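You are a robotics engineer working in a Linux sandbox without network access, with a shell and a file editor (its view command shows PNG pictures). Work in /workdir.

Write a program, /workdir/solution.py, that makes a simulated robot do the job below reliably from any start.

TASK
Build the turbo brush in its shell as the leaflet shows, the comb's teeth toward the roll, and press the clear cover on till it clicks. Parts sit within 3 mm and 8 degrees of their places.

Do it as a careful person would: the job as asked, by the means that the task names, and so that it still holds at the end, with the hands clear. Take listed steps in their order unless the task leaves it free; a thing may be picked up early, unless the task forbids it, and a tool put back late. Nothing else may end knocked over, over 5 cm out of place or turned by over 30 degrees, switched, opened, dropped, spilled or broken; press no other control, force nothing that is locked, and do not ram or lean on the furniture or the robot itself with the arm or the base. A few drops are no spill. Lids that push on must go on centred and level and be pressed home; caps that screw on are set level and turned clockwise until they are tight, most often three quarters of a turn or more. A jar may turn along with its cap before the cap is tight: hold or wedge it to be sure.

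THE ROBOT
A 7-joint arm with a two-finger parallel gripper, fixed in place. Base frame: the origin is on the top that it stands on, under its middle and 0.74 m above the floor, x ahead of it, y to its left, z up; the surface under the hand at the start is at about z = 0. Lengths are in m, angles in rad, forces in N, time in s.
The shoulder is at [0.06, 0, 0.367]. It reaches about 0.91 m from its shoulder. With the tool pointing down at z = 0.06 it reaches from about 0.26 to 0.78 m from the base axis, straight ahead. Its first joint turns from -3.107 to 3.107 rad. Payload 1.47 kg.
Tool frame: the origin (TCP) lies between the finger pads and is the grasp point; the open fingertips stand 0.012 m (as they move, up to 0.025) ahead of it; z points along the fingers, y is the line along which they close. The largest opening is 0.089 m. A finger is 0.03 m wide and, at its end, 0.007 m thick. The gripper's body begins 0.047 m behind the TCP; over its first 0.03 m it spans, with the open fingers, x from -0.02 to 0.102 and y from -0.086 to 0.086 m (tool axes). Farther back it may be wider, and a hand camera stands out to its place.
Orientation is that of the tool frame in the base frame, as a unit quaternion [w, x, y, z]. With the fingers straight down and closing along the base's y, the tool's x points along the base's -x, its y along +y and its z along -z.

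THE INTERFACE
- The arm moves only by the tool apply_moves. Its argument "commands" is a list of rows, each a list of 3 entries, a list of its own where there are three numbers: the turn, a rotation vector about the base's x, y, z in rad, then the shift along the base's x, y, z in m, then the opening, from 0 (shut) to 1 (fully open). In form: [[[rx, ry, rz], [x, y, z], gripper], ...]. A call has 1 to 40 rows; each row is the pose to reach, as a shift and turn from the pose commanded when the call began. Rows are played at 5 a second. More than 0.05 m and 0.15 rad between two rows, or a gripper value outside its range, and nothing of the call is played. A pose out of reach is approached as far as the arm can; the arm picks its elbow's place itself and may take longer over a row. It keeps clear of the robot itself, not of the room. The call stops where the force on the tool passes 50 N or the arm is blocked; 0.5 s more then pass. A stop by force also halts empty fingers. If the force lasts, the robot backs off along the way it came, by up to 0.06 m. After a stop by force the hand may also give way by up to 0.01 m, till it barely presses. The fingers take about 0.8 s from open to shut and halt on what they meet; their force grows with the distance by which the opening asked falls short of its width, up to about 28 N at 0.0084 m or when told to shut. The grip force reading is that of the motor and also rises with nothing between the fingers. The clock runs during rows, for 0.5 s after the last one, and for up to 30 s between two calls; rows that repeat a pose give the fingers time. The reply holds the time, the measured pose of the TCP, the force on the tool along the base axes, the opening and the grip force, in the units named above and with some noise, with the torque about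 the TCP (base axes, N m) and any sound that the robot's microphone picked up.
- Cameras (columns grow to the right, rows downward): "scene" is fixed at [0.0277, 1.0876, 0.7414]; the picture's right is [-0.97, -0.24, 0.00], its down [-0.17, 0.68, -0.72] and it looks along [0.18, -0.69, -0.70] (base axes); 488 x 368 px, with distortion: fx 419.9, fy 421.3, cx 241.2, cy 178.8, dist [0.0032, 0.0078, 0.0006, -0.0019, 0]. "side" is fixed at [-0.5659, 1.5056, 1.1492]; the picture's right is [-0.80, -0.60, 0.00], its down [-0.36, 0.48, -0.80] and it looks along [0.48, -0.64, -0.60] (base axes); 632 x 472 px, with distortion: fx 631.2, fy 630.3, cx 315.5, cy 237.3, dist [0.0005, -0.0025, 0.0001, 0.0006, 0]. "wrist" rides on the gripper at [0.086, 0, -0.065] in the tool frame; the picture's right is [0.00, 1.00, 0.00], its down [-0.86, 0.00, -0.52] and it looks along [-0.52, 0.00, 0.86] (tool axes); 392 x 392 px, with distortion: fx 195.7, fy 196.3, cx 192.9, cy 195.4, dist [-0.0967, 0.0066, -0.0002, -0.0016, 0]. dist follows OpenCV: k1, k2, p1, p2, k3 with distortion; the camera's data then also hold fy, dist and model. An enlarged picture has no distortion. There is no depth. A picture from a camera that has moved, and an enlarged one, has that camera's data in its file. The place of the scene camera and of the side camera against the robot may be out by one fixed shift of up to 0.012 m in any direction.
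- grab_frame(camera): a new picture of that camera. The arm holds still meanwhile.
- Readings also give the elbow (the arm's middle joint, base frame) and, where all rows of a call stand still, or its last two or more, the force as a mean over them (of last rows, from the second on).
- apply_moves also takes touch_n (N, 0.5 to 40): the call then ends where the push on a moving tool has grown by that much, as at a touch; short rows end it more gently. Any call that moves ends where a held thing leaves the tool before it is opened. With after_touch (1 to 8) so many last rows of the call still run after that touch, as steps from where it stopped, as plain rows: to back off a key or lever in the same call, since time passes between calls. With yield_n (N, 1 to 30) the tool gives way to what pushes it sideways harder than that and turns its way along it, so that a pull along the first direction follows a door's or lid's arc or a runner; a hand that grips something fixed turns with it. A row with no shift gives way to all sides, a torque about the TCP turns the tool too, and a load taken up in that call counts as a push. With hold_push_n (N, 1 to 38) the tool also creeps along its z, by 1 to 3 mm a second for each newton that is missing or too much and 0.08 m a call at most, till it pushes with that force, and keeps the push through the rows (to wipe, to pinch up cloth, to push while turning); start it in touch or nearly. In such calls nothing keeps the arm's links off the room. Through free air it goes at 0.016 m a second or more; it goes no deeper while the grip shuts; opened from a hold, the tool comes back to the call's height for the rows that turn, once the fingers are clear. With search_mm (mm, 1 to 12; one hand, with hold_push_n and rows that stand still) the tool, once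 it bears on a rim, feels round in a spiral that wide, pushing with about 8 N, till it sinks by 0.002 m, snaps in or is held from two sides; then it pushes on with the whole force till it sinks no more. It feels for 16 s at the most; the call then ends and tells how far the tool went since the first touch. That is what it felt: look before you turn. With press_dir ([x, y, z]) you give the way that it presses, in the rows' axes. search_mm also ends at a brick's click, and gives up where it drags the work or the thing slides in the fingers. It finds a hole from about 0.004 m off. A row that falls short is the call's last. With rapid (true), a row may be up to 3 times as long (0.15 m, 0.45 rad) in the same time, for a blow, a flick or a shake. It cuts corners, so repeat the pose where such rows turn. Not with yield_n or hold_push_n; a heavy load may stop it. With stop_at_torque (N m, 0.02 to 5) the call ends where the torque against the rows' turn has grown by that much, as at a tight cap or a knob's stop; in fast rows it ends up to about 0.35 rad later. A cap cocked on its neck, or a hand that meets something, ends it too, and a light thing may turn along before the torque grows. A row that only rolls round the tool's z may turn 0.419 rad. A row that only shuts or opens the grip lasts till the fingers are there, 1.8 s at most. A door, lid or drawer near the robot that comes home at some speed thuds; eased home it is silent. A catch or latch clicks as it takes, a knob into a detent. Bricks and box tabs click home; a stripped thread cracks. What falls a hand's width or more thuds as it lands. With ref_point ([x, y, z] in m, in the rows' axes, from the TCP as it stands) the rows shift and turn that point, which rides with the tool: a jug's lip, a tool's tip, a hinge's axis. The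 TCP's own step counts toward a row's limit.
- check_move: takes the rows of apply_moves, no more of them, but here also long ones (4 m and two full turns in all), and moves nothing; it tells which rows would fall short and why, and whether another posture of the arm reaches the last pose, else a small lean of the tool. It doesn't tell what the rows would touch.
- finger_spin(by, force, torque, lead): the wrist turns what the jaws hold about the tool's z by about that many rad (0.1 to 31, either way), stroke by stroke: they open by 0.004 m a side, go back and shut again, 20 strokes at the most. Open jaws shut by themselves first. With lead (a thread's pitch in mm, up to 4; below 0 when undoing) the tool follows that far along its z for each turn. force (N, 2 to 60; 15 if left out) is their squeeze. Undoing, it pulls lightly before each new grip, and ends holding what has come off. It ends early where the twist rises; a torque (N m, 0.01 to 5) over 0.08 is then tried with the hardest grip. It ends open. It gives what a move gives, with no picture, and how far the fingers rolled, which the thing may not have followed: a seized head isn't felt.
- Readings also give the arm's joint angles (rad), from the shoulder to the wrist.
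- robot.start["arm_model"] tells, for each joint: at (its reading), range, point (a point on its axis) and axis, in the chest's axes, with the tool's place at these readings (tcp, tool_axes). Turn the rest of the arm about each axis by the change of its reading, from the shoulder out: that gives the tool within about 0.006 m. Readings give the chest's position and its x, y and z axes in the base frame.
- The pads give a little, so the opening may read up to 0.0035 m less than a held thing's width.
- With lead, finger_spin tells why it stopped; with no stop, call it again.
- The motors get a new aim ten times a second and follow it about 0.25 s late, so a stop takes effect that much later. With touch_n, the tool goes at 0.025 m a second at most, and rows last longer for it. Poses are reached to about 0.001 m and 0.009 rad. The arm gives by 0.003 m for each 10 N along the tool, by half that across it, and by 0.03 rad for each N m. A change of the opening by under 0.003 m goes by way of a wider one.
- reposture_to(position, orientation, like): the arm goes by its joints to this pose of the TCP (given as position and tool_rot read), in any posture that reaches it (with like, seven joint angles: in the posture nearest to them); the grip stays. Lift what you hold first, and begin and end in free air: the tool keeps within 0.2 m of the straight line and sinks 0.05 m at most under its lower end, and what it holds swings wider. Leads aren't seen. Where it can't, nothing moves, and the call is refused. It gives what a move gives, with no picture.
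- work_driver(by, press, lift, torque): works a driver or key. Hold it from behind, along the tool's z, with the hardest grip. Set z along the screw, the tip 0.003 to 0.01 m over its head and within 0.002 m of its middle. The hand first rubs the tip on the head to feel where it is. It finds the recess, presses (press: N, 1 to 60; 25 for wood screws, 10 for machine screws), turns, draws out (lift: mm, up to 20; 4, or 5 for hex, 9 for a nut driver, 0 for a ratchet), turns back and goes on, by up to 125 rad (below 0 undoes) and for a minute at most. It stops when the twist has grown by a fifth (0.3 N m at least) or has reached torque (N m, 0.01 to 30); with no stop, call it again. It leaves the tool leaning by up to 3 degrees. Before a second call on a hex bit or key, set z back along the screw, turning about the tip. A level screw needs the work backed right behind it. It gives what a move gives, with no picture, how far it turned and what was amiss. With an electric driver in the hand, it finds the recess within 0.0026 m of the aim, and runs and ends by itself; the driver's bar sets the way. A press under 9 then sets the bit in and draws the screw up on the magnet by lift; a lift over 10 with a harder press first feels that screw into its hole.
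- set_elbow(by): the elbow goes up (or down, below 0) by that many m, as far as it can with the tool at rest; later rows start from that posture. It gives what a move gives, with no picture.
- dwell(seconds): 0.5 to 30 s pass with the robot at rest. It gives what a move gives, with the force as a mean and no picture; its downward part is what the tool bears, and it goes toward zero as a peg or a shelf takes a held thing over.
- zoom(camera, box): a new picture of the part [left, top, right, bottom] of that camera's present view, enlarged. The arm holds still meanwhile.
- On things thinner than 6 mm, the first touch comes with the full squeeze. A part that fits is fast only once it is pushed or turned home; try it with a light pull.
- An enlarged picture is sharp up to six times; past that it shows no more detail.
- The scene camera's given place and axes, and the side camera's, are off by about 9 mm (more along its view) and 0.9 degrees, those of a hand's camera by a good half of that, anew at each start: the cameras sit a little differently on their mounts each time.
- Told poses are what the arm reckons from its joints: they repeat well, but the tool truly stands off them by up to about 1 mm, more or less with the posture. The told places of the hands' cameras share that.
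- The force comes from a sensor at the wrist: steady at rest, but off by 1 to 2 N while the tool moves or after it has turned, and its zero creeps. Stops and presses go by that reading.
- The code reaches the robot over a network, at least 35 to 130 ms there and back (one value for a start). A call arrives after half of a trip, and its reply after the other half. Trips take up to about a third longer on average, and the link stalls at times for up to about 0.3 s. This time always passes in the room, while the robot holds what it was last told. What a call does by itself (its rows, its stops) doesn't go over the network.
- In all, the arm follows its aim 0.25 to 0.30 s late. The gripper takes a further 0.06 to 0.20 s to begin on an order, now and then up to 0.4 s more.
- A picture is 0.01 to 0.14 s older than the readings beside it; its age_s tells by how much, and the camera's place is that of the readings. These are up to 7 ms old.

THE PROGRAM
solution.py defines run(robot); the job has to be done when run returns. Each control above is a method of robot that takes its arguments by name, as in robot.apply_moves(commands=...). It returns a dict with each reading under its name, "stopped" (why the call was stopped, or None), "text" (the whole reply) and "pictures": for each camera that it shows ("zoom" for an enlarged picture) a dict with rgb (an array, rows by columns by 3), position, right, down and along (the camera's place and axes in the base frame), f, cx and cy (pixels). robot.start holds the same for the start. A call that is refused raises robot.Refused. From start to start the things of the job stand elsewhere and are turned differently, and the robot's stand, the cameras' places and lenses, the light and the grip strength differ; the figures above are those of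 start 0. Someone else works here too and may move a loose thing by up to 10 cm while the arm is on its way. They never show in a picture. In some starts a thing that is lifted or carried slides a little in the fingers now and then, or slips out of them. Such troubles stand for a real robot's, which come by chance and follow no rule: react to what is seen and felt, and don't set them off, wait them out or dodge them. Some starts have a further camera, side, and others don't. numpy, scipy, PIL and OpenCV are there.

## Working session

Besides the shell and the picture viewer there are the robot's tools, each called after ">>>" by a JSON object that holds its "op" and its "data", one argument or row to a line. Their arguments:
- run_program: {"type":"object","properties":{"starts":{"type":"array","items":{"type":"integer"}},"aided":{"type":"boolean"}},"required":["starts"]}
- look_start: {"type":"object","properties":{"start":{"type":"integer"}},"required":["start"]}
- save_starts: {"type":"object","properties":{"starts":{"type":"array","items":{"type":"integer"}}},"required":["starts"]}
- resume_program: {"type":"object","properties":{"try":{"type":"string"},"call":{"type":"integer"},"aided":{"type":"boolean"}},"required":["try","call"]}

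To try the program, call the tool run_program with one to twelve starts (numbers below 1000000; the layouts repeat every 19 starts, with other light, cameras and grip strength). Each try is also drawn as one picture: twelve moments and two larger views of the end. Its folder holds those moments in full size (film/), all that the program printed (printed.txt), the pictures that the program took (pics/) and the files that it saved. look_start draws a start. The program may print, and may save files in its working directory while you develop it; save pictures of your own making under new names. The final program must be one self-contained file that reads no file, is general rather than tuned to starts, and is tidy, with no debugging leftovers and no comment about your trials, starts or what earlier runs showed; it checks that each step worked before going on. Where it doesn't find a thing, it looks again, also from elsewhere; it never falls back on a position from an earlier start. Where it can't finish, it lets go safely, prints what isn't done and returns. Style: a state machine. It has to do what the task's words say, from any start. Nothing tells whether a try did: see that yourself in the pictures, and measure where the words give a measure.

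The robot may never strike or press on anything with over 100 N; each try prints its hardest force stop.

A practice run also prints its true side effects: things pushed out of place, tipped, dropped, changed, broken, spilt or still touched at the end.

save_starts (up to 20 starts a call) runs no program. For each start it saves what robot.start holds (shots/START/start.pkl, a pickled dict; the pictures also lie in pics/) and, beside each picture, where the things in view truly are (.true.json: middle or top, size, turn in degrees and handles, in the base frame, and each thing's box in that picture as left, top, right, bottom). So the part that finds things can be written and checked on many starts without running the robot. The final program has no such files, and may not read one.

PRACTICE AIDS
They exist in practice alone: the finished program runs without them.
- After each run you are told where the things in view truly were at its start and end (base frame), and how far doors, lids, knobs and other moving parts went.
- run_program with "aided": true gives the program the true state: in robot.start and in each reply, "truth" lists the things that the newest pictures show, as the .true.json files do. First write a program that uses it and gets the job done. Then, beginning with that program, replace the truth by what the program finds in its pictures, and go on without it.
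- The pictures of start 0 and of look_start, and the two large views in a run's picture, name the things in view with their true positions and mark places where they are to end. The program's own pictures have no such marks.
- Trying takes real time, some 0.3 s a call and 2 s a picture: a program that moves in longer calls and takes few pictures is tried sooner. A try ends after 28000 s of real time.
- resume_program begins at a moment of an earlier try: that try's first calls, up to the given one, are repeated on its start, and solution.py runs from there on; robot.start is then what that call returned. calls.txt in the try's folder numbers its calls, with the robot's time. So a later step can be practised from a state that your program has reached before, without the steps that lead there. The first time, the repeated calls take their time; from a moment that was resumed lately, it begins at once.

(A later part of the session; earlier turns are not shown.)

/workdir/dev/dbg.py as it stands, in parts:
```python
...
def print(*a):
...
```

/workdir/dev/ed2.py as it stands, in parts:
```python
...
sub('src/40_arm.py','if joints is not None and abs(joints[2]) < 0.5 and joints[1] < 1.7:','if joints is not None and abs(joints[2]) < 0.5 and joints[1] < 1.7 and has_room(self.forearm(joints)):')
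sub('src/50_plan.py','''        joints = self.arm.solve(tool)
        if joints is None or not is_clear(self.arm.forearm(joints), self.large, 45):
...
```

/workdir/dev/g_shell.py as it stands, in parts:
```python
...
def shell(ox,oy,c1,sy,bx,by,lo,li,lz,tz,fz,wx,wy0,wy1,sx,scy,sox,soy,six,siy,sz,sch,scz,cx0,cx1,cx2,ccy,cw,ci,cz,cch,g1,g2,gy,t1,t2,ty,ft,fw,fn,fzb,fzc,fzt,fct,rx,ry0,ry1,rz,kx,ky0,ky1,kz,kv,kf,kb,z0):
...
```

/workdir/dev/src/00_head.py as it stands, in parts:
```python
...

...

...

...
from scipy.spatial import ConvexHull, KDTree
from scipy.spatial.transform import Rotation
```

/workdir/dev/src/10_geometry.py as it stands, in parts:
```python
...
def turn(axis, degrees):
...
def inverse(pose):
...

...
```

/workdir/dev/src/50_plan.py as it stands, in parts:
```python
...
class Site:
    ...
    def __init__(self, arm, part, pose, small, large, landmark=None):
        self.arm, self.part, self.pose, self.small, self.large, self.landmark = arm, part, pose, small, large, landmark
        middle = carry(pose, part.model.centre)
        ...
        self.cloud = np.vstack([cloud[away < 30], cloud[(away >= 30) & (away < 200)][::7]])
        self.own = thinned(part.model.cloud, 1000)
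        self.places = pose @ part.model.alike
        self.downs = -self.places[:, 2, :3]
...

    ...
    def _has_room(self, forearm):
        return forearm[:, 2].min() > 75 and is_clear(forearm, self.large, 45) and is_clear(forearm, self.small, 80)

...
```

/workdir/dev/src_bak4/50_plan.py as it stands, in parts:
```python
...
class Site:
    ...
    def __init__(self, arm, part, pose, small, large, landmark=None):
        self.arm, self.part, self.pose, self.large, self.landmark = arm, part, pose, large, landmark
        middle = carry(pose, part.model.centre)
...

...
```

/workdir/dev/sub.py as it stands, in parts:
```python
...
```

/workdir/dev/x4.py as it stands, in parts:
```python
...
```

```bash
cd /workdir/dev; export OMP_NUM_THREADS=1 OPENBLAS_NUM_THREADS=1; cat > ed3.py <<'EOF'
from sub import *
sub('src/50_plan.py','self.arm, self.part, self.pose, self.small, self.large, self.landmark = arm, part, pose, small, large, landmark','self.arm, self.part, self.pose, self.large, self.landmark = arm, part, pose, large, landmark')
sub('src/50_plan.py','''        self.own = thinned(part.model.cloud, 1000)
''','''        self.sparse, self.own = thinned(cloud, 2000), thinned(part.model.cloud, 1000)
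''')
sub('src/50_plan.py','is_clear(forearm, self.small, 80)','cdist(forearm, self.sparse).min() > 80')
sub('src/00_head.py','from scipy.spatial.transform','from scipy.spatial.distance import cdist\nfrom scipy.spatial.transform')
EOF
python ed3.py; cat > x5.py <<'EOF'
from x4 import *
j=job_at('029_start3',207); sc=j.scene; p=j.part; p.body=rested(p.body); a=j.arm; S=inverse(sc.shell.pose)
diag=[g for g in p.grips if abs(g.cost-0.6)<1e-9 or abs(g.cost-0.9)<1e-9]; print(len(diag))
spot=next(sc.bare_spots(p))
for yaw in (45,135,225,315):
  for k,rest in enumerate(p.stable):
    s=sc.site(p,spot@turn('z',yaw)@rest); out=[]
    for g in diag:
        st=s.stance(g)
        lean=s.least_costs([g])[0]
        if np.isfinite(lean): out.append(f'w{g.width}:{st.cost:.1f}' if st else f'w{g.width}:-({max(s.clearance(pl@g.pose,g.width) for pl in s.places):.1f},{s._spares_part(g)})')
    print(yaw,k,out)
print(plan_out(j))
EOF
timeout 500 python x5.py
```

```text
592
45 0 ['w8:-(-34.3,True)', 'w8:2.6', 'w8:-(-4.7,True)', 'w8:1.3', 'w8:0.6', 'w8:0.6', 'w8:0.1', 'w8:0.1', 'w8:0.0', 'w8:0.0', 'w8:0.1', 'w8:0.1', 'w8:0.6', 'w8:0.6', 'w8:1.3', 'w8:-(-4.7,True)', 'w8:2.6', 'w8:-(-34.3,True)', 'w8:-(-38.8,True)', 'w8:-(0.1,True)', 'w8:-(-9.2,True)', 'w8:2.6', 'w8:0.6', 'w8:0.6', 'w8:0.1', 'w8:0.1', 'w8:0.0', 'w8:0.0', 'w8:0.1', 'w8:0.1', 'w8:0.6', 'w8:0.6', 'w8:2.6', 'w8:-(-9.2,True)', 'w8:-(0.1,True)', 'w8:-(-38.8,True)', 'w8:-(-45.8,True)', 'w8:-(-6.9,True)', 'w8:-(-16.2,True)', 'w8:-(-5.8,True)', 'w8:-(-3.7,True)', 'w8:-(-3.7,True)', 'w8:-(-0.7,True)', 'w8:-(-0.7,True)', 'w8:0.1', 'w8:0.1', 'w8:-(-0.7,True)', 'w8:-(-0.7,True)', 'w8:-(-3.7,True)', 'w8:-(-3.7,True)', 'w8:-(-5.8,True)', 'w8:-(-16.2,True)', 'w8:-(-6.9,True)', 'w8:-(-45.8,True)', 'w8:-(-51.8,True)', 'w8:-(-12.9,True)', 'w8:-(-22.2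,True)', 'w8:-(-11.8,True)', 'w8:-(-9.7,True)', 'w8:-(-9.7,True)', 'w8:-(-6.7,True)', 'w8:-(-6.7,True)', 'w8:-(-2.9,True)', 'w8:-(-2.9,True)', 'w8:-(-6.7,True)', 'w8:-(-6.7,True)', 'w8:-(-9.7,True)', 'w8:-(-9.7,True)', 'w8:-(-11.8,True)', 'w8:-(-22.2,True)', 'w8:-(-12.9,True)', 'w8:-(-51.8,True)', 'w8:2.5', 'w8:-(-8.9,True)', 'w8:-(-8.9,True)', 'w8:2.4', 'w16:-(-34.2,True)', 'w16:-(-32.7,True)', 'w16:2.3', 'w16:2.3', 'w16:-(-4.5,True)', 'w16:-(-2.4,True)', 'w16:1.3', 'w16:1.3', 'w16:0.6', 'w16:0.6', 'w16:0.6', 'w16:0.6', 'w16:0.1', 'w16:0.1', 'w16:0.1', 'w16:0.1', 'w16:0.0', 'w16:0.0', 'w16:0.0', 'w16:0.0', 'w16:0.1', 'w16:0.1', 'w16:0.1', 'w16:0.1', 'w16:0.6', 'w16:0.6', 'w16:0.6', 'w16:0.6', 'w16:1.3', 'w16:1.3', 'w16:-(-4.5,True)', 'w16:-(-2.4,True)', 'w16:2.2', 'w16:2.2', 'w16:-(-34.2,True)', 'w16:-(-32.7,True)', 'w16:-(-38.7,True)', 'w16:-(-37.2,True)', 'w16:-(0.1,True)', 'w16:2.9', 'w16:-(-9.0,True)', 'w16:-(-6.9,True)', 'w16:2.2', 'w16:1.3', 'w16:0.6', 'w16:0.6', 'w16:0.6', 'w16:0.6', 'w16:0.1', 'w16:0.1', 'w16:0.1', 'w16:0.1', 'w16:0.0', 'w16:0.0', 'w16:0.0', 'w16:0.0', 'w16:0.1', 'w16:0.1', 'w16:0.1', 'w16:0.1', 'w16:0.6', 'w16:0.6', 'w16:0.6', 'w16:0.6', 'w16:2.2', 'w16:1.3', 'w16:-(-9.0,True)', 'w16:-(-6.9,True)', 'w16:-(0.1,True)', 'w16:2.9', 'w16:-(-38.7,True)', 'w16:-(-37.2,True)', 'w16:-(-45.7,True)', 'w16:-(-44.2,True)', 'w16:-(-6.9,True)', 'w16:-(-5.4,True)', 'w16:-(-16.0,True)', 'w16:-(-13.9,True)', 'w16:-(-5.8,True)', 'w16:-(-3.7,True)', 'w16:-(-3.7,True)', 'w16:-(-1.2,True)', 'w16:-(-3.7,True)', 'w16:-(-1.2,True)', 'w16:-(-0.7,True)', 'w16:0.5', 'w16:-(-0.7,True)', 'w16:0.5', 'w16:0.0', 'w16:0.0', 'w16:0.0', 'w16:0.0', 'w16:-(-0.7,True)', 'w16:0.5', 'w16:-(-0.7,True)', 'w16:0.5', 'w16:-(-3.7,True)', 'w16:-(-1.2,True)', 'w16:-(-3.7,True)', 'w16:-(-1.2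,True)', 'w16:-(-5.8,True)', 'w16:-(-3.7,True)', 'w16:-(-16.0,True)', 'w16:-(-13.9,True)', 'w16:-(-6.9,True)', 'w16:-(-5.4,True)', 'w16:-(-45.7,True)', 'w16:-(-44.2,True)', 'w16:-(-51.7,True)', 'w16:-(-50.2,True)', 'w16:-(-12.9,True)', 'w16:-(-11.4,True)', 'w16:-(-22.0,True)', 'w16:-(-19.9,True)', 'w16:-(-11.8,True)', 'w16:-(-9.7,True)', 'w16:-(-9.7,True)', 'w16:-(-7.2,True)', 'w16:-(-9.7,True)', 'w16:-(-7.2,True)', 'w16:-(-6.7,True)', 'w16:-(-3.8,True)', 'w16:-(-6.7,True)', 'w16:-(-3.8,True)', 'w16:-(-2.9,True)', 'w16:-(0.1,True)', 'w16:-(-2.9,True)', 'w16:-(0.1,True)', 'w16:-(-6.7,True)', 'w16:-(-3.8,True)', 'w16:-(-6.7,True)', 'w16:-(-3.8,True)', 'w16:-(-9.7,True)', 'w16:-(-7.2,True)', 'w16:-(-9.7,True)', 'w16:-(-7.2,True)', 'w16:-(-11.8,True)', 'w16:-(-9.7,True)', 'w16:-(-22.0,True)', 'w16:-(-19.9,True)', 'w16:-(-12.9,True)', 'w16:-(-11.4,True)', 'w16:-(-51.7,True)', 'w16:-(-50.2,True)', 'w16:2.0', 'w16:-(-8.7,True)', 'w16:-(-8.7,True)', 'w16:2.1']
45 1 ['w16:-(-51.7,True)', 'w16:-(-50.2,True)', 'w16:-(-12.9,True)', 'w16:-(-11.4,True)', 'w16:-(-22.0,True)', 'w16:-(-19.9,True)', 'w16:-(-11.8,True)', 'w16:-(-9.7,True)', 'w16:-(-9.7,True)', 'w16:-(-7.2,True)', 'w16:-(-9.7,True)', 'w16:-(-7.2,True)', 'w16:-(-6.7,True)', 'w16:-(-3.8,True)', 'w16:-(-6.7,True)', 'w16:-(-3.8,True)', 'w16:-(-2.9,True)', 'w16:-(0.1,True)', 'w16:-(-2.9,True)', 'w16:-(0.1,True)', 'w16:-(-6.7,True)', 'w16:-(-3.8,True)', 'w16:-(-6.7,True)', 'w16:-(-3.8,True)', 'w16:-(-9.7,True)', 'w16:-(-7.2,True)', 'w16:-(-9.7,True)', 'w16:-(-7.2,True)', 'w16:-(-11.8,True)', 'w16:-(-9.7,True)', 'w16:-(-22.0,True)', 'w16:-(-19.9,True)', 'w16:-(-12.9,True)', 'w16:-(-11.4,True)', 'w16:-(-51.7,True)', 'w16:-(-50.2,True)', 'w16:-(-51.7,True)', 'w16:-(-50.2,True)', 'w16:-(-12.9,True)', 'w16:-(-11.4,True)', 'w16:-(-22.0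,True)', 'w16:-(-19.9,True)', 'w16:-(-11.8,True)', 'w16:-(-9.7,True)', 'w16:-(-9.7,True)', 'w16:-(-7.2,True)', 'w16:-(-9.7,True)', 'w16:-(-7.2,True)', 'w16:-(-6.7,True)', 'w16:-(-3.8,True)', 'w16:-(-6.7,True)', 'w16:-(-3.8,True)', 'w16:-(-2.9,True)', 'w16:-(0.1,True)', 'w16:-(-2.9,True)', 'w16:-(0.1,True)', 'w16:-(-6.7,True)', 'w16:-(-3.8,True)', 'w16:-(-6.7,True)', 'w16:-(-3.8,True)', 'w16:-(-9.7,True)', 'w16:-(-7.2,True)', 'w16:-(-9.7,True)', 'w16:-(-7.2,True)', 'w16:-(-11.8,True)', 'w16:-(-9.7,True)', 'w16:-(-22.0,True)', 'w16:-(-19.9,True)', 'w16:-(-12.9,True)', 'w16:-(-11.4,True)', 'w16:-(-51.7,True)', 'w16:-(-50.2,True)', 'w16:-(-51.7,True)', 'w16:-(-50.2,True)', 'w16:-(-12.9,True)', 'w16:-(-11.4,True)', 'w16:-(-22.0,True)', 'w16:-(-19.9,True)', 'w16:-(-11.8,True)', 'w16:-(-9.7,True)', 'w16:-(-9.7,True)', 'w16:-(-7.2,True)', 'w16:-(-9.7,True)', 'w16:-(-7.2,True)', 'w16:-(-6.7,True)', 'w16:-(-3.8,True)', 'w16:-(-6.7,True)', 'w16:-(-3.8,True)', 'w16:-(-2.9,True)', 'w16:-(0.1,True)', 'w16:-(-2.9,True)', 'w16:-(0.1,True)', 'w16:-(-6.7,True)', 'w16:-(-3.8,True)', 'w16:-(-6.7,True)', 'w16:-(-3.8,True)', 'w16:-(-9.7,True)', 'w16:-(-7.2,True)', 'w16:-(-9.7,True)', 'w16:-(-7.2,True)', 'w16:-(-11.8,True)', 'w16:-(-9.7,True)', 'w16:-(-22.0,True)', 'w16:-(-19.9,True)', 'w16:-(-12.9,True)', 'w16:-(-11.4,True)', 'w16:-(-51.7,True)', 'w16:-(-50.2,True)', 'w16:-(-51.7,True)', 'w16:-(-50.2,True)', 'w16:-(-12.9,True)', 'w16:-(-11.4,True)', 'w16:-(-22.0,True)', 'w16:-(-19.9,True)', 'w16:-(-11.8,True)', 'w16:-(-9.7,True)', 'w16:-(-9.7,True)', 'w16:-(-7.2,True)', 'w16:-(-9.7,True)', 'w16:-(-7.2,True)', 'w16:-(-6.7,True)', 'w16:-(-3.8,True)', 'w16:-(-6.7,True)', 'w16:-(-3.8,True)', 'w16:-(-2.9,True)', 'w16:-(0.1,True)', 'w16:-(-2.9,True)', 'w16:-(0.1,True)', 'w16:-(-6.7,True)', 'w16:-(-3.8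,True)', 'w16:-(-6.7,True)', 'w16:-(-3.8,True)', 'w16:-(-9.7,True)', 'w16:-(-7.2,True)', 'w16:-(-9.7,True)', 'w16:-(-7.2,True)', 'w16:-(-11.8,True)', 'w16:-(-9.7,True)', 'w16:-(-22.0,True)', 'w16:-(-19.9,True)', 'w16:-(-12.9,True)', 'w16:-(-11.4,True)', 'w16:-(-51.7,True)', 'w16:-(-50.2,True)', 'w16:-(-51.7,True)', 'w16:-(-50.2,True)', 'w16:-(-12.9,True)', 'w16:-(-11.4,True)', 'w16:-(-22.0,True)', 'w16:-(-19.9,True)', 'w16:-(-11.8,True)', 'w16:-(-9.7,True)', 'w16:-(-9.7,True)', 'w16:-(-7.2,True)', 'w16:-(-9.7,True)', 'w16:-(-7.2,True)', 'w16:-(-6.7,True)', 'w16:-(-3.8,True)', 'w16:-(-6.7,True)', 'w16:-(-3.8,True)', 'w16:-(-2.9,True)', 'w16:-(0.1,True)', 'w16:-(-2.9,True)', 'w16:-(0.1,True)', 'w16:-(-6.7,True)', 'w16:-(-3.8,True)', 'w16:-(-6.7,True)', 'w16:-(-3.8,True)', 'w16:-(-9.7,True)', 'w16:-(-7.2,True)', 'w16:-(-9.7,True)', 'w16:-(-7.2,True)', 'w16:-(-11.8,True)', 'w16:-(-9.7,True)', 'w16:-(-22.0,True)', 'w16:-(-19.9,True)', 'w16:-(-12.9,True)', 'w16:-(-11.4,True)', 'w16:-(-51.7,True)', 'w16:-(-50.2,True)', 'w16:-(-51.7,True)', 'w16:-(-50.2,True)', 'w16:-(-12.9,True)', 'w16:-(-11.4,True)', 'w16:-(-22.0,True)', 'w16:-(-19.9,True)', 'w16:-(-11.8,True)', 'w16:-(-9.7,True)', 'w16:-(-9.7,True)', 'w16:-(-7.2,True)', 'w16:-(-9.7,True)', 'w16:-(-7.2,True)', 'w16:-(-6.7,True)', 'w16:-(-3.8,True)', 'w16:-(-6.7,True)', 'w16:-(-3.8,True)', 'w16:-(-2.9,True)', 'w16:-(0.1,True)', 'w16:-(-2.9,True)', 'w16:-(0.1,True)', 'w16:-(-6.7,True)', 'w16:-(-3.8,True)', 'w16:-(-6.7,True)', 'w16:-(-3.8,True)', 'w16:-(-9.7,True)', 'w16:-(-7.2,True)', 'w16:-(-9.7,True)', 'w16:-(-7.2,True)', 'w16:-(-11.8,True)', 'w16:-(-9.7,True)', 'w16:-(-22.0,True)', 'w16:-(-19.9,True)', 'w16:-(-12.9,True)', 'w16:-(-11.4,True)', 'w16:-(-51.7,True)', 'w16:-(-50.2,True)', 'w16:-(-51.7,True)', 'w16:-(-50.2,True)',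 'w16:-(-12.9,True)', 'w16:-(-11.4,True)', 'w16:-(-22.0,True)', 'w16:-(-19.9,True)', 'w16:-(-11.8,True)', 'w16:-(-9.7,True)', 'w16:-(-9.7,True)', 'w16:-(-7.2,True)', 'w16:-(-9.7,True)', 'w16:-(-7.2,True)', 'w16:-(-6.7,True)', 'w16:-(-3.8,True)', 'w16:-(-6.7,True)', 'w16:-(-3.8,True)', 'w16:-(-2.9,True)', 'w16:-(0.1,True)', 'w16:-(-2.9,True)', 'w16:-(0.1,True)', 'w16:-(-6.7,True)', 'w16:-(-3.8,True)', 'w16:-(-6.7,True)', 'w16:-(-3.8,True)', 'w16:-(-9.7,True)', 'w16:-(-7.2,True)', 'w16:-(-9.7,True)', 'w16:-(-7.2,True)', 'w16:-(-11.8,True)', 'w16:-(-9.7,True)', 'w16:-(-22.0,True)', 'w16:-(-19.9,True)', 'w16:-(-12.9,True)', 'w16:-(-11.4,True)', 'w16:-(-51.7,True)', 'w16:-(-50.2,True)', 'w16:-(-51.7,True)', 'w16:-(-50.2,True)', 'w16:-(-12.9,True)', 'w16:-(-11.4,True)', 'w16:-(-22.0,True)', 'w16:-(-19.9,True)', 'w16:-(-11.8,True)', 'w16:-(-9.7,True)', 'w16:-(-9.7,True)', 'w16:-(-7.2,True)', 'w16:-(-9.7,True)', 'w16:-(-7.2,True)', 'w16:-(-6.7,True)', 'w16:-(-3.8,True)', 'w16:-(-6.7,True)', 'w16:-(-3.8,True)', 'w16:-(-2.9,True)', 'w16:-(0.1,True)', 'w16:-(-2.9,True)', 'w16:-(0.1,True)', 'w16:-(-6.7,True)', 'w16:-(-3.8,True)', 'w16:-(-6.7,True)', 'w16:-(-3.8,True)', 'w16:-(-9.7,True)', 'w16:-(-7.2,True)', 'w16:-(-9.7,True)', 'w16:-(-7.2,True)', 'w16:-(-11.8,True)', 'w16:-(-9.7,True)', 'w16:-(-22.0,True)', 'w16:-(-19.9,True)', 'w16:-(-12.9,True)', 'w16:-(-11.4,True)', 'w16:-(-51.7,True)', 'w16:-(-50.2,True)', 'w16:-(-8.8,True)', 'w16:2.1', 'w16:2.1', 'w16:-(-8.8,True)', 'w16:-(-8.8,True)', 'w16:2.1', 'w16:2.1', 'w16:-(-8.8,True)']
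45 2 ['w8:-(-47.8,True)', 'w8:-(-8.9,True)', 'w8:-(-18.2,True)', 'w8:-(-7.8,True)', 'w8:-(-5.7,True)', 'w8:-(-5.7,True)', 'w8:-(-2.7,True)', 'w8:-(-2.7,True)', 'w8:1.4', 'w8:1.4', 'w8:-(-2.7,True)', 'w8:-(-2.7,True)', 'w8:-(-5.7,True)', 'w8:-(-5.7,True)', 'w8:-(-7.8,True)', 'w8:-(-18.2,True)', 'w8:-(-8.9,True)', 'w8:-(-47.8,True)', 'w8:-(-47.8,True)', 'w8:-(-8.9,True)', 'w8:-(-18.2,True)', 'w8:-(-7.8,True)', 'w8:-(-5.7,True)', 'w8:-(-5.7,True)', 'w8:-(-2.7,True)', 'w8:-(-2.7,True)', 'w8:1.4', 'w8:1.4', 'w8:-(-2.7,True)', 'w8:-(-2.7,True)', 'w8:-(-5.7,True)', 'w8:-(-5.7,True)', 'w8:-(-7.8,True)', 'w8:-(-18.2,True)', 'w8:-(-8.9,True)', 'w8:-(-47.8,True)', 'w8:-(-47.8,True)', 'w8:-(-8.9,True)', 'w8:-(-18.2,True)', 'w8:-(-7.8,True)', 'w8:-(-5.7,True)', 'w8:-(-5.7,True)', 'w8:-(-2.7,True)', 'w8:-(-2.7,True)', 'w8:1.4', 'w8:1.4', 'w8:-(-2.7,True)', 'w8:-(-2.7,True)', 'w8:-(-5.7,True)', 'w8:-(-5.7,True)', 'w8:-(-7.8,True)', 'w8:-(-18.2,True)', 'w8:-(-8.9,True)', 'w8:-(-47.8,True)', 'w8:-(-47.8,True)', 'w8:-(-8.9,True)', 'w8:-(-18.2,True)', 'w8:-(-7.8,True)', 'w8:-(-5.7,True)', 'w8:-(-5.7,True)', 'w8:-(-2.7,True)', 'w8:-(-2.7,True)', 'w8:1.4', 'w8:1.4', 'w8:-(-2.7,True)', 'w8:-(-2.7,True)', 'w8:-(-5.7,True)', 'w8:-(-5.7,True)', 'w8:-(-7.8,True)', 'w8:-(-18.2,True)', 'w8:-(-8.9,True)', 'w8:-(-47.8,True)', 'w8:-(-47.8,True)', 'w8:-(-8.9,True)', 'w8:-(-18.2,True)', 'w8:-(-7.8,True)', 'w8:-(-5.7,True)', 'w8:-(-5.7,True)', 'w8:-(-2.7,True)', 'w8:-(-2.7,True)', 'w8:1.4', 'w8:1.4', 'w8:-(-2.7,True)', 'w8:-(-2.7,True)', 'w8:-(-5.7,True)', 'w8:-(-5.7,True)', 'w8:-(-7.8,True)', 'w8:-(-18.2,True)', 'w8:-(-8.9,True)', 'w8:-(-47.8,True)', 'w8:-(-47.8,True)', 'w8:-(-8.9,True)', 'w8:-(-18.2,True)', 'w8:-(-7.8,True)', 'w8:-(-5.7,True)', 'w8:-(-5.7,True)', 'w8:-(-2.7,True)', 'w8:-(-2.7,True)', 'w8:1.4',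 'w8:1.4', 'w8:-(-2.7,True)', 'w8:-(-2.7,True)', 'w8:-(-5.7,True)', 'w8:-(-5.7,True)', 'w8:-(-7.8,True)', 'w8:-(-18.2,True)', 'w8:-(-8.9,True)', 'w8:-(-47.8,True)', 'w8:-(-47.8,True)', 'w8:-(-8.9,True)', 'w8:-(-18.2,True)', 'w8:-(-7.8,True)', 'w8:-(-5.7,True)', 'w8:-(-5.7,True)', 'w8:-(-2.7,True)', 'w8:-(-2.7,True)', 'w8:1.4', 'w8:1.4', 'w8:-(-2.7,True)', 'w8:-(-2.7,True)', 'w8:-(-5.7,True)', 'w8:-(-5.7,True)', 'w8:-(-7.8,True)', 'w8:-(-18.2,True)', 'w8:-(-8.9,True)', 'w8:-(-47.8,True)', 'w8:-(-47.8,True)', 'w8:-(-8.9,True)', 'w8:-(-18.2,True)', 'w8:-(-7.8,True)', 'w8:-(-5.7,True)', 'w8:-(-5.7,True)', 'w8:-(-2.7,True)', 'w8:-(-2.7,True)', 'w8:1.4', 'w8:1.4', 'w8:-(-2.7,True)', 'w8:-(-2.7,True)', 'w8:-(-5.7,True)', 'w8:-(-5.7,True)', 'w8:-(-7.8,True)', 'w8:-(-18.2,True)', 'w8:-(-8.9,True)', 'w8:-(-47.8,True)', 'w8:-(-9.0,True)', 'w8:2.5', 'w8:2.5', 'w8:-(-9.0,True)', 'w8:-(-9.0,True)', 'w8:2.5', 'w8:2.5', 'w8:-(-9.0,True)']
135 0 ['w8:-(-34.3,True)', 'w8:2.3', 'w8:-(-4.7,True)', 'w8:1.3', 'w8:0.6', 'w8:0.6', 'w8:0.1', 'w8:0.1', 'w8:0.0', 'w8:0.0', 'w8:0.1', 'w8:0.1', 'w8:0.6', 'w8:0.6', 'w8:1.3', 'w8:-(-4.7,True)', 'w8:2.2', 'w8:-(-34.3,True)', 'w8:-(-38.8,True)', 'w8:-(0.1,True)', 'w8:-(-9.2,True)', 'w8:2.6', 'w8:0.6', 'w8:0.6', 'w8:0.1', 'w8:0.1', 'w8:0.0', 'w8:0.0', 'w8:0.1', 'w8:0.1', 'w8:0.6', 'w8:0.6', 'w8:2.6', 'w8:-(-9.2,True)', 'w8:-(0.1,True)', 'w8:-(-38.8,True)', 'w8:-(-45.8,True)', 'w8:-(-6.9,True)', 'w8:-(-16.2,True)', 'w8:-(-5.8,True)', 'w8:-(-3.7,True)', 'w8:-(-3.7,True)', 'w8:-(-0.7,True)', 'w8:-(-0.7,True)', 'w8:0.1', 'w8:0.1', 'w8:-(-0.7,True)', 'w8:-(-0.7,True)', 'w8:-(-3.7,True)', 'w8:-(-3.7,True)', 'w8:-(-5.8,True)', 'w8:-(-16.2,True)', 'w8:-(-6.9,True)', 'w8:-(-45.8,True)', 'w8:-(-51.8,True)', 'w8:-(-12.9,True)', 'w8:-(-22.2,True)', 'w8:-(-11.8,True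)', 'w8:-(-9.7,True)', 'w8:-(-9.7,True)', 'w8:-(-6.7,True)', 'w8:-(-6.7,True)', 'w8:-(-2.9,True)', 'w8:-(-2.9,True)', 'w8:-(-6.7,True)', 'w8:-(-6.7,True)', 'w8:-(-9.7,True)', 'w8:-(-9.7,True)', 'w8:-(-11.8,True)', 'w8:-(-22.2,True)', 'w8:-(-12.9,True)', 'w8:-(-51.8,True)', 'w8:2.5', 'w8:-(-8.9,True)', 'w8:-(-8.9,True)', 'w8:2.4', 'w16:-(-34.2,True)', 'w16:-(-32.7,True)', 'w16:2.6', 'w16:2.6', 'w16:-(-4.5,True)', 'w16:-(-2.4,True)', 'w16:1.3', 'w16:1.3', 'w16:0.6', 'w16:0.6', 'w16:0.6', 'w16:0.6', 'w16:0.1', 'w16:0.1', 'w16:0.1', 'w16:0.1', 'w16:0.0', 'w16:0.0', 'w16:0.0', 'w16:0.0', 'w16:0.1', 'w16:0.1', 'w16:0.1', 'w16:0.1', 'w16:0.6', 'w16:0.6', 'w16:0.6', 'w16:0.6', 'w16:1.3', 'w16:1.3', 'w16:-(-4.5,True)', 'w16:-(-2.4,True)', 'w16:2.6', 'w16:2.6', 'w16:-(-34.2,True)', 'w16:-(-32.7,True)', 'w16:-(-38.7,True)', 'w16:-(-37.2,True)', 'w16:-(0.1,True)', 'w16:3.3', 'w16:-(-9.0,True)', 'w16:-(-6.9,True)', 'w16:2.2', 'w16:1.3', 'w16:0.6', 'w16:0.6', 'w16:0.6', 'w16:0.6', 'w16:0.1', 'w16:0.1', 'w16:0.1', 'w16:0.1', 'w16:0.0', 'w16:0.0', 'w16:0.0', 'w16:0.0', 'w16:0.1', 'w16:0.1', 'w16:0.1', 'w16:0.1', 'w16:0.6', 'w16:0.6', 'w16:0.6', 'w16:0.6', 'w16:2.2', 'w16:1.3', 'w16:-(-9.0,True)', 'w16:-(-6.9,True)', 'w16:-(0.1,True)', 'w16:3.3', 'w16:-(-38.7,True)', 'w16:-(-37.2,True)', 'w16:-(-45.7,True)', 'w16:-(-44.2,True)', 'w16:-(-6.9,True)', 'w16:-(-5.4,True)', 'w16:-(-16.0,True)', 'w16:-(-13.9,True)', 'w16:-(-5.8,True)', 'w16:-(-3.7,True)', 'w16:-(-3.7,True)', 'w16:-(-1.2,True)', 'w16:-(-3.7,True)', 'w16:-(-1.2,True)', 'w16:-(-0.7,True)', 'w16:0.5', 'w16:-(-0.7,True)', 'w16:0.5', 'w16:0.0', 'w16:0.0', 'w16:0.0', 'w16:0.0', 'w16:-(-0.7,True)', 'w16:0.5', 'w16:-(-0.7,True)', 'w16:0.5', 'w16:-(-3.7,True)', 'w16:-(-1.2,True)', 'w16:-(-3.7,True)', 'w16:-(-1.2,True)', 'w16:-(-5.8,True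)', 'w16:-(-3.7,True)', 'w16:-(-16.0,True)', 'w16:-(-13.9,True)', 'w16:-(-6.9,True)', 'w16:-(-5.4,True)', 'w16:-(-45.7,True)', 'w16:-(-44.2,True)', 'w16:-(-51.7,True)', 'w16:-(-50.2,True)', 'w16:-(-12.9,True)', 'w16:-(-11.4,True)', 'w16:-(-22.0,True)', 'w16:-(-19.9,True)', 'w16:-(-11.8,True)', 'w16:-(-9.7,True)', 'w16:-(-9.7,True)', 'w16:-(-7.2,True)', 'w16:-(-9.7,True)', 'w16:-(-7.2,True)', 'w16:-(-6.7,True)', 'w16:-(-3.8,True)', 'w16:-(-6.7,True)', 'w16:-(-3.8,True)', 'w16:-(-2.9,True)', 'w16:-(0.1,True)', 'w16:-(-2.9,True)', 'w16:-(0.1,True)', 'w16:-(-6.7,True)', 'w16:-(-3.8,True)', 'w16:-(-6.7,True)', 'w16:-(-3.8,True)', 'w16:-(-9.7,True)', 'w16:-(-7.2,True)', 'w16:-(-9.7,True)', 'w16:-(-7.2,True)', 'w16:-(-11.8,True)', 'w16:-(-9.7,True)', 'w16:-(-22.0,True)', 'w16:-(-19.9,True)', 'w16:-(-12.9,True)', 'w16:-(-11.4,True)', 'w16:-(-51.7,True)', 'w16:-(-50.2,True)', 'w16:2.1', 'w16:-(-8.7,True)', 'w16:-(-8.7,True)', 'w16:2.0']
< truncated lines 6-10 >
...8:-(-2.7,True)', 'w8:-(-5.7,True)', 'w8:-(-5.7,True)', 'w8:-(-7.8,True)', 'w8:-(-18.2,True)', 'w8:-(-8.9,True)', 'w8:-(-47.8,True)', 'w8:-(-47.8,True)', 'w8:-(-8.9,True)', 'w8:-(-18.2,True)', 'w8:-(-7.8,True)', 'w8:-(-5.7,True)', 'w8:-(-5.7,True)', 'w8:-(-2.7,True)', 'w8:-(-2.7,True)', 'w8:1.4', 'w8:1.4', 'w8:-(-2.7,True)', 'w8:-(-2.7,True)', 'w8:-(-5.7,True)', 'w8:-(-5.7,True)', 'w8:-(-7.8,True)', 'w8:-(-18.2,True)', 'w8:-(-8.9,True)', 'w8:-(-47.8,True)', 'w8:-(-47.8,True)', 'w8:-(-8.9,True)', 'w8:-(-18.2,True)', 'w8:-(-7.8,True)', 'w8:-(-5.7,True)', 'w8:-(-5.7,True)', 'w8:-(-2.7,True)', 'w8:-(-2.7,True)', 'w8:1.4', 'w8:1.4', 'w8:-(-2.7,True)', 'w8:-(-2.7,True)', 'w8:-(-5.7,True)', 'w8:-(-5.7,True)', 'w8:-(-7.8,True)', 'w8:-(-18.2,True)', 'w8:-(-8.9,True)', 'w8:-(-47.8,True)', 'w8:-(-47.8,True)', 'w8:-(-8.9,True)', 'w8:-(-18.2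,True)', 'w8:-(-7.8,True)', 'w8:-(-5.7,True)', 'w8:-(-5.7,True)', 'w8:-(-2.7,True)', 'w8:-(-2.7,True)', 'w8:1.4', 'w8:1.4', 'w8:-(-2.7,True)', 'w8:-(-2.7,True)', 'w8:-(-5.7,True)', 'w8:-(-5.7,True)', 'w8:-(-7.8,True)', 'w8:-(-18.2,True)', 'w8:-(-8.9,True)', 'w8:-(-47.8,True)', 'w8:-(-47.8,True)', 'w8:-(-8.9,True)', 'w8:-(-18.2,True)', 'w8:-(-7.8,True)', 'w8:-(-5.7,True)', 'w8:-(-5.7,True)', 'w8:-(-2.7,True)', 'w8:-(-2.7,True)', 'w8:1.4', 'w8:1.4', 'w8:-(-2.7,True)', 'w8:-(-2.7,True)', 'w8:-(-5.7,True)', 'w8:-(-5.7,True)', 'w8:-(-7.8,True)', 'w8:-(-18.2,True)', 'w8:-(-8.9,True)', 'w8:-(-47.8,True)', 'w8:-(-9.0,True)', 'w8:2.5', 'w8:2.5', 'w8:-(-9.0,True)', 'w8:-(-9.0,True)', 'w8:2.5', 'w8:2.5', 'w8:-(-9.0,True)']
315 0 ['w8:-(-34.3,True)', 'w8:2.3', 'w8:-(-4.7,True)', 'w8:1.3', 'w8:0.6', 'w8:0.6', 'w8:0.1', 'w8:0.1', 'w8:0.0', 'w8:0.0', 'w8:0.1', 'w8:0.1', 'w8:0.6', 'w8:0.6', 'w8:1.3', 'w8:-(-4.7,True)', 'w8:2.2', 'w8:-(-34.3,True)', 'w8:-(-38.8,True)', 'w8:-(0.1,True)', 'w8:-(-9.2,True)', 'w8:2.6', 'w8:0.6', 'w8:0.6', 'w8:0.1', 'w8:0.1', 'w8:0.0', 'w8:0.0', 'w8:0.1', 'w8:0.1', 'w8:0.6', 'w8:0.6', 'w8:2.6', 'w8:-(-9.2,True)', 'w8:-(0.1,True)', 'w8:-(-38.8,True)', 'w8:-(-45.8,True)', 'w8:-(-6.9,True)', 'w8:-(-16.2,True)', 'w8:-(-5.8,True)', 'w8:-(-3.7,True)', 'w8:-(-3.7,True)', 'w8:-(-0.7,True)', 'w8:-(-0.7,True)', 'w8:0.1', 'w8:0.1', 'w8:-(-0.7,True)', 'w8:-(-0.7,True)', 'w8:-(-3.7,True)', 'w8:-(-3.7,True)', 'w8:-(-5.8,True)', 'w8:-(-16.2,True)', 'w8:-(-6.9,True)', 'w8:-(-45.8,True)', 'w8:-(-51.8,True)', 'w8:-(-12.9,True)', 'w8:-(-22.2,True)', 'w8:-(-11.8,True)', 'w8:-(-9.7,True)', 'w8:-(-9.7,True)', 'w8:-(-6.7,True)', 'w8:-(-6.7,True)', 'w8:-(-2.9,True)', 'w8:-(-2.9,True)', 'w8:-(-6.7,True)', 'w8:-(-6.7,True)', 'w8:-(-9.7,True)', 'w8:-(-9.7,True)', 'w8:-(-11.8,True)', 'w8:-(-22.2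,True)', 'w8:-(-12.9,True)', 'w8:-(-51.8,True)', 'w8:2.4', 'w8:-(-8.9,True)', 'w8:-(-8.9,True)', 'w8:2.5', 'w16:-(-34.2,True)', 'w16:-(-32.7,True)', 'w16:2.6', 'w16:2.6', 'w16:-(-4.5,True)', 'w16:-(-2.4,True)', 'w16:1.3', 'w16:1.3', 'w16:0.6', 'w16:0.6', 'w16:0.6', 'w16:0.6', 'w16:0.1', 'w16:0.1', 'w16:0.1', 'w16:0.1', 'w16:0.0', 'w16:0.0', 'w16:0.0', 'w16:0.0', 'w16:0.1', 'w16:0.1', 'w16:0.1', 'w16:0.1', 'w16:0.6', 'w16:0.6', 'w16:0.6', 'w16:0.6', 'w16:1.3', 'w16:1.3', 'w16:-(-4.5,True)', 'w16:-(-2.4,True)', 'w16:2.6', 'w16:2.6', 'w16:-(-34.2,True)', 'w16:-(-32.7,True)', 'w16:-(-38.7,True)', 'w16:-(-37.2,True)', 'w16:-(0.1,True)', 'w16:3.3', 'w16:-(-9.0,True)', 'w16:-(-6.9,True)', 'w16:2.2', 'w16:1.3', 'w16:0.6', 'w16:0.6', 'w16:0.6', 'w16:0.6', 'w16:0.1', 'w16:0.1', 'w16:0.1', 'w16:0.1', 'w16:0.0', 'w16:0.0', 'w16:0.0', 'w16:0.0', 'w16:0.1', 'w16:0.1', 'w16:0.1', 'w16:0.1', 'w16:0.6', 'w16:0.6', 'w16:0.6', 'w16:0.6', 'w16:2.2', 'w16:1.3', 'w16:-(-9.0,True)', 'w16:-(-6.9,True)', 'w16:-(0.1,True)', 'w16:3.3', 'w16:-(-38.7,True)', 'w16:-(-37.2,True)', 'w16:-(-45.7,True)', 'w16:-(-44.2,True)', 'w16:-(-6.9,True)', 'w16:-(-5.4,True)', 'w16:-(-16.0,True)', 'w16:-(-13.9,True)', 'w16:-(-5.8,True)', 'w16:-(-3.7,True)', 'w16:-(-3.7,True)', 'w16:-(-1.2,True)', 'w16:-(-3.7,True)', 'w16:-(-1.2,True)', 'w16:-(-0.7,True)', 'w16:0.5', 'w16:-(-0.7,True)', 'w16:0.5', 'w16:0.0', 'w16:0.0', 'w16:0.0', 'w16:0.0', 'w16:-(-0.7,True)', 'w16:0.5', 'w16:-(-0.7,True)', 'w16:0.5', 'w16:-(-3.7,True)', 'w16:-(-1.2,True)', 'w16:-(-3.7,True)', 'w16:-(-1.2,True)', 'w16:-(-5.8,True)', 'w16:-(-3.7,True)', 'w16:-(-16.0,True)', 'w16:-(-13.9,True)', 'w16:-(-6.9,True)', 'w16:-(-5.4,True)', 'w16:-(-45.7,True)', 'w16:-(-44.2,True)', 'w16:-(-51.7,True)', 'w16:-(-50.2,True)', 'w16:-(-12.9,True)', 'w16:-(-11.4,True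)', 'w16:-(-22.0,True)', 'w16:-(-19.9,True)', 'w16:-(-11.8,True)', 'w16:-(-9.7,True)', 'w16:-(-9.7,True)', 'w16:-(-7.2,True)', 'w16:-(-9.7,True)', 'w16:-(-7.2,True)', 'w16:-(-6.7,True)', 'w16:-(-3.8,True)', 'w16:-(-6.7,True)', 'w16:-(-3.8,True)', 'w16:-(-2.9,True)', 'w16:-(0.1,True)', 'w16:-(-2.9,True)', 'w16:-(0.1,True)', 'w16:-(-6.7,True)', 'w16:-(-3.8,True)', 'w16:-(-6.7,True)', 'w16:-(-3.8,True)', 'w16:-(-9.7,True)', 'w16:-(-7.2,True)', 'w16:-(-9.7,True)', 'w16:-(-7.2,True)', 'w16:-(-11.8,True)', 'w16:-(-9.7,True)', 'w16:-(-22.0,True)', 'w16:-(-19.9,True)', 'w16:-(-12.9,True)', 'w16:-(-11.4,True)', 'w16:-(-51.7,True)', 'w16:-(-50.2,True)', 'w16:2.0', 'w16:-(-8.7,True)', 'w16:-(-8.7,True)', 'w16:2.1']
315 1 ['w16:-(-51.7,True)', 'w16:-(-50.2,True)', 'w16:-(-12.9,True)', 'w16:-(-11.4,True)', 'w16:-(-22.0,True)', 'w16:-(-19.9,True)', 'w16:-(-11.8,True)', 'w16:-(-9.7,True)', 'w16:-(-9.7,True)', 'w16:-(-7.2,True)', 'w16:-(-9.7,True)', 'w16:-(-7.2,True)', 'w16:-(-6.7,True)', 'w16:-(-3.8,True)', 'w16:-(-6.7,True)', 'w16:-(-3.8,True)', 'w16:-(-2.9,True)', 'w16:-(0.1,True)', 'w16:-(-2.9,True)', 'w16:-(0.1,True)', 'w16:-(-6.7,True)', 'w16:-(-3.8,True)', 'w16:-(-6.7,True)', 'w16:-(-3.8,True)', 'w16:-(-9.7,True)', 'w16:-(-7.2,True)', 'w16:-(-9.7,True)', 'w16:-(-7.2,True)', 'w16:-(-11.8,True)', 'w16:-(-9.7,True)', 'w16:-(-22.0,True)', 'w16:-(-19.9,True)', 'w16:-(-12.9,True)', 'w16:-(-11.4,True)', 'w16:-(-51.7,True)', 'w16:-(-50.2,True)', 'w16:-(-51.7,True)', 'w16:-(-50.2,True)', 'w16:-(-12.9,True)', 'w16:-(-11.4,True)', 'w16:-(-22.0,True)', 'w16:-(-19.9,True)', 'w16:-(-11.8,True)', 'w16:-(-9.7,True)', 'w16:-(-9.7,True)', 'w16:-(-7.2,True)', 'w16:-(-9.7,True)', 'w16:-(-7.2,True)', 'w16:-(-6.7,True)', 'w16:-(-3.8,True)', 'w16:-(-6.7,True)', 'w16:-(-3.8,True)', 'w16:-(-2.9,True)', 'w16:-(0.1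,True)', 'w16:-(-2.9,True)', 'w16:-(0.1,True)', 'w16:-(-6.7,True)', 'w16:-(-3.8,True)', 'w16:-(-6.7,True)', 'w16:-(-3.8,True)', 'w16:-(-9.7,True)', 'w16:-(-7.2,True)', 'w16:-(-9.7,True)', 'w16:-(-7.2,True)', 'w16:-(-11.8,True)', 'w16:-(-9.7,True)', 'w16:-(-22.0,True)', 'w16:-(-19.9,True)', 'w16:-(-12.9,True)', 'w16:-(-11.4,True)', 'w16:-(-51.7,True)', 'w16:-(-50.2,True)', 'w16:-(-51.7,True)', 'w16:-(-50.2,True)', 'w16:-(-12.9,True)', 'w16:-(-11.4,True)', 'w16:-(-22.0,True)', 'w16:-(-19.9,True)', 'w16:-(-11.8,True)', 'w16:-(-9.7,True)', 'w16:-(-9.7,True)', 'w16:-(-7.2,True)', 'w16:-(-9.7,True)', 'w16:-(-7.2,True)', 'w16:-(-6.7,True)', 'w16:-(-3.8,True)', 'w16:-(-6.7,True)', 'w16:-(-3.8,True)', 'w16:-(-2.9,True)', 'w16:-(0.1,True)', 'w16:-(-2.9,True)', 'w16:-(0.1,True)', 'w16:-(-6.7,True)', 'w16:-(-3.8,True)', 'w16:-(-6.7,True)', 'w16:-(-3.8,True)', 'w16:-(-9.7,True)', 'w16:-(-7.2,True)', 'w16:-(-9.7,True)', 'w16:-(-7.2,True)', 'w16:-(-11.8,True)', 'w16:-(-9.7,True)', 'w16:-(-22.0,True)', 'w16:-(-19.9,True)', 'w16:-(-12.9,True)', 'w16:-(-11.4,True)', 'w16:-(-51.7,True)', 'w16:-(-50.2,True)', 'w16:-(-51.7,True)', 'w16:-(-50.2,True)', 'w16:-(-12.9,True)', 'w16:-(-11.4,True)', 'w16:-(-22.0,True)', 'w16:-(-19.9,True)', 'w16:-(-11.8,True)', 'w16:-(-9.7,True)', 'w16:-(-9.7,True)', 'w16:-(-7.2,True)', 'w16:-(-9.7,True)', 'w16:-(-7.2,True)', 'w16:-(-6.7,True)', 'w16:-(-3.8,True)', 'w16:-(-6.7,True)', 'w16:-(-3.8,True)', 'w16:-(-2.9,True)', 'w16:-(0.1,True)', 'w16:-(-2.9,True)', 'w16:-(0.1,True)', 'w16:-(-6.7,True)', 'w16:-(-3.8,True)', 'w16:-(-6.7,True)', 'w16:-(-3.8,True)', 'w16:-(-9.7,True)', 'w16:-(-7.2,True)', 'w16:-(-9.7,True)', 'w16:-(-7.2,True)', 'w16:-(-11.8,True)', 'w16:-(-9.7,True)', 'w16:-(-22.0,True)', 'w16:-(-19.9,True)', 'w16:-(-12.9,True)', 'w16:-(-11.4,True)', 'w16:-(-51.7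,True)', 'w16:-(-50.2,True)', 'w16:-(-51.7,True)', 'w16:-(-50.2,True)', 'w16:-(-12.9,True)', 'w16:-(-11.4,True)', 'w16:-(-22.0,True)', 'w16:-(-19.9,True)', 'w16:-(-11.8,True)', 'w16:-(-9.7,True)', 'w16:-(-9.7,True)', 'w16:-(-7.2,True)', 'w16:-(-9.7,True)', 'w16:-(-7.2,True)', 'w16:-(-6.7,True)', 'w16:-(-3.8,True)', 'w16:-(-6.7,True)', 'w16:-(-3.8,True)', 'w16:-(-2.9,True)', 'w16:-(0.1,True)', 'w16:-(-2.9,True)', 'w16:-(0.1,True)', 'w16:-(-6.7,True)', 'w16:-(-3.8,True)', 'w16:-(-6.7,True)', 'w16:-(-3.8,True)', 'w16:-(-9.7,True)', 'w16:-(-7.2,True)', 'w16:-(-9.7,True)', 'w16:-(-7.2,True)', 'w16:-(-11.8,True)', 'w16:-(-9.7,True)', 'w16:-(-22.0,True)', 'w16:-(-19.9,True)', 'w16:-(-12.9,True)', 'w16:-(-11.4,True)', 'w16:-(-51.7,True)', 'w16:-(-50.2,True)', 'w16:-(-51.7,True)', 'w16:-(-50.2,True)', 'w16:-(-12.9,True)', 'w16:-(-11.4,True)', 'w16:-(-22.0,True)', 'w16:-(-19.9,True)', 'w16:-(-11.8,True)', 'w16:-(-9.7,True)', 'w16:-(-9.7,True)', 'w16:-(-7.2,True)', 'w16:-(-9.7,True)', 'w16:-(-7.2,True)', 'w16:-(-6.7,True)', 'w16:-(-3.8,True)', 'w16:-(-6.7,True)', 'w16:-(-3.8,True)', 'w16:-(-2.9,True)', 'w16:-(0.1,True)', 'w16:-(-2.9,True)', 'w16:-(0.1,True)', 'w16:-(-6.7,True)', 'w16:-(-3.8,True)', 'w16:-(-6.7,True)', 'w16:-(-3.8,True)', 'w16:-(-9.7,True)', 'w16:-(-7.2,True)', 'w16:-(-9.7,True)', 'w16:-(-7.2,True)', 'w16:-(-11.8,True)', 'w16:-(-9.7,True)', 'w16:-(-22.0,True)', 'w16:-(-19.9,True)', 'w16:-(-12.9,True)', 'w16:-(-11.4,True)', 'w16:-(-51.7,True)', 'w16:-(-50.2,True)', 'w16:-(-51.7,True)', 'w16:-(-50.2,True)', 'w16:-(-12.9,True)', 'w16:-(-11.4,True)', 'w16:-(-22.0,True)', 'w16:-(-19.9,True)', 'w16:-(-11.8,True)', 'w16:-(-9.7,True)', 'w16:-(-9.7,True)', 'w16:-(-7.2,True)', 'w16:-(-9.7,True)', 'w16:-(-7.2,True)', 'w16:-(-6.7,True)', 'w16:-(-3.8,True)', 'w16:-(-6.7,True)',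 'w16:-(-3.8,True)', 'w16:-(-2.9,True)', 'w16:-(0.1,True)', 'w16:-(-2.9,True)', 'w16:-(0.1,True)', 'w16:-(-6.7,True)', 'w16:-(-3.8,True)', 'w16:-(-6.7,True)', 'w16:-(-3.8,True)', 'w16:-(-9.7,True)', 'w16:-(-7.2,True)', 'w16:-(-9.7,True)', 'w16:-(-7.2,True)', 'w16:-(-11.8,True)', 'w16:-(-9.7,True)', 'w16:-(-22.0,True)', 'w16:-(-19.9,True)', 'w16:-(-12.9,True)', 'w16:-(-11.4,True)', 'w16:-(-51.7,True)', 'w16:-(-50.2,True)', 'w16:-(-51.7,True)', 'w16:-(-50.2,True)', 'w16:-(-12.9,True)', 'w16:-(-11.4,True)', 'w16:-(-22.0,True)', 'w16:-(-19.9,True)', 'w16:-(-11.8,True)', 'w16:-(-9.7,True)', 'w16:-(-9.7,True)', 'w16:-(-7.2,True)', 'w16:-(-9.7,True)', 'w16:-(-7.2,True)', 'w16:-(-6.7,True)', 'w16:-(-3.8,True)', 'w16:-(-6.7,True)', 'w16:-(-3.8,True)', 'w16:-(-2.9,True)', 'w16:-(0.1,True)', 'w16:-(-2.9,True)', 'w16:-(0.1,True)', 'w16:-(-6.7,True)', 'w16:-(-3.8,True)', 'w16:-(-6.7,True)', 'w16:-(-3.8,True)', 'w16:-(-9.7,True)', 'w16:-(-7.2,True)', 'w16:-(-9.7,True)', 'w16:-(-7.2,True)', 'w16:-(-11.8,True)', 'w16:-(-9.7,True)', 'w16:-(-22.0,True)', 'w16:-(-19.9,True)', 'w16:-(-12.9,True)', 'w16:-(-11.4,True)', 'w16:-(-51.7,True)', 'w16:-(-50.2,True)', 'w16:-(-8.8,True)', 'w16:2.1', 'w16:2.1', 'w16:-(-8.8,True)', 'w16:-(-8.8,True)', 'w16:2.1', 'w16:2.1', 'w16:-(-8.8,True)']
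315 2 ['w8:-(-47.8,True)', 'w8:-(-8.9,True)', 'w8:-(-18.2,True)', 'w8:-(-7.8,True)', 'w8:-(-5.7,True)', 'w8:-(-5.7,True)', 'w8:-(-2.7,True)', 'w8:-(-2.7,True)', 'w8:1.4', 'w8:1.4', 'w8:-(-2.7,True)', 'w8:-(-2.7,True)', 'w8:-(-5.7,True)', 'w8:-(-5.7,True)', 'w8:-(-7.8,True)', 'w8:-(-18.2,True)', 'w8:-(-8.9,True)', 'w8:-(-47.8,True)', 'w8:-(-47.8,True)', 'w8:-(-8.9,True)', 'w8:-(-18.2,True)', 'w8:-(-7.8,True)', 'w8:-(-5.7,True)', 'w8:-(-5.7,True)', 'w8:-(-2.7,True)', 'w8:-(-2.7,True)', 'w8:1.4', 'w8:1.4', 'w8:-(-2.7,True)', 'w8:-(-2.7,True)', 'w8:-(-5.7,True)', 'w8:-(-5.7,True)', 'w8:-(-7.8,True)', 'w8:-(-18.2,True)', 'w8:-(-8.9,True)', 'w8:-(-47.8,True)', 'w8:-(-47.8,True)', 'w8:-(-8.9,True)', 'w8:-(-18.2,True)', 'w8:-(-7.8,True)', 'w8:-(-5.7,True)', 'w8:-(-5.7,True)', 'w8:-(-2.7,True)', 'w8:-(-2.7,True)', 'w8:1.4', 'w8:1.4', 'w8:-(-2.7,True)', 'w8:-(-2.7,True)', 'w8:-(-5.7,True)', 'w8:-(-5.7,True)', 'w8:-(-7.8,True)', 'w8:-(-18.2,True)', 'w8:-(-8.9,True)', 'w8:-(-47.8,True)', 'w8:-(-47.8,True)', 'w8:-(-8.9,True)', 'w8:-(-18.2,True)', 'w8:-(-7.8,True)', 'w8:-(-5.7,True)', 'w8:-(-5.7,True)', 'w8:-(-2.7,True)', 'w8:-(-2.7,True)', 'w8:1.4', 'w8:1.4', 'w8:-(-2.7,True)', 'w8:-(-2.7,True)', 'w8:-(-5.7,True)', 'w8:-(-5.7,True)', 'w8:-(-7.8,True)', 'w8:-(-18.2,True)', 'w8:-(-8.9,True)', 'w8:-(-47.8,True)', 'w8:-(-47.8,True)', 'w8:-(-8.9,True)', 'w8:-(-18.2,True)', 'w8:-(-7.8,True)', 'w8:-(-5.7,True)', 'w8:-(-5.7,True)', 'w8:-(-2.7,True)', 'w8:-(-2.7,True)', 'w8:1.4', 'w8:1.4', 'w8:-(-2.7,True)', 'w8:-(-2.7,True)', 'w8:-(-5.7,True)', 'w8:-(-5.7,True)', 'w8:-(-7.8,True)', 'w8:-(-18.2,True)', 'w8:-(-8.9,True)', 'w8:-(-47.8,True)', 'w8:-(-47.8,True)', 'w8:-(-8.9,True)', 'w8:-(-18.2,True)', 'w8:-(-7.8,True)', 'w8:-(-5.7,True)', 'w8:-(-5.7,True)', 'w8:-(-2.7,True)', 'w8:-(-2.7,True)',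 'w8:1.4', 'w8:1.4', 'w8:-(-2.7,True)', 'w8:-(-2.7,True)', 'w8:-(-5.7,True)', 'w8:-(-5.7,True)', 'w8:-(-7.8,True)', 'w8:-(-18.2,True)', 'w8:-(-8.9,True)', 'w8:-(-47.8,True)', 'w8:-(-47.8,True)', 'w8:-(-8.9,True)', 'w8:-(-18.2,True)', 'w8:-(-7.8,True)', 'w8:-(-5.7,True)', 'w8:-(-5.7,True)', 'w8:-(-2.7,True)', 'w8:-(-2.7,True)', 'w8:1.4', 'w8:1.4', 'w8:-(-2.7,True)', 'w8:-(-2.7,True)', 'w8:-(-5.7,True)', 'w8:-(-5.7,True)', 'w8:-(-7.8,True)', 'w8:-(-18.2,True)', 'w8:-(-8.9,True)', 'w8:-(-47.8,True)', 'w8:-(-47.8,True)', 'w8:-(-8.9,True)', 'w8:-(-18.2,True)', 'w8:-(-7.8,True)', 'w8:-(-5.7,True)', 'w8:-(-5.7,True)', 'w8:-(-2.7,True)', 'w8:-(-2.7,True)', 'w8:1.4', 'w8:1.4', 'w8:-(-2.7,True)', 'w8:-(-2.7,True)', 'w8:-(-5.7,True)', 'w8:-(-5.7,True)', 'w8:-(-7.8,True)', 'w8:-(-18.2,True)', 'w8:-(-8.9,True)', 'w8:-(-47.8,True)', 'w8:-(-9.0,True)', 'w8:2.5', 'w8:2.5', 'w8:-(-9.0,True)', 'w8:-(-9.0,True)', 'w8:2.5', 'w8:2.5', 'w8:-(-9.0,True)']
(True, ' | w16 g2.1 [lean 60 c3.7 op5.5] -> STOP[  30. -190.    0.] [lean 30 c0.6 op5.5] 4s | w8 g0.0 [lean 0 c0.0 op5.5] -> seat [lean 0 c0.3 op5.5] 0s')
```

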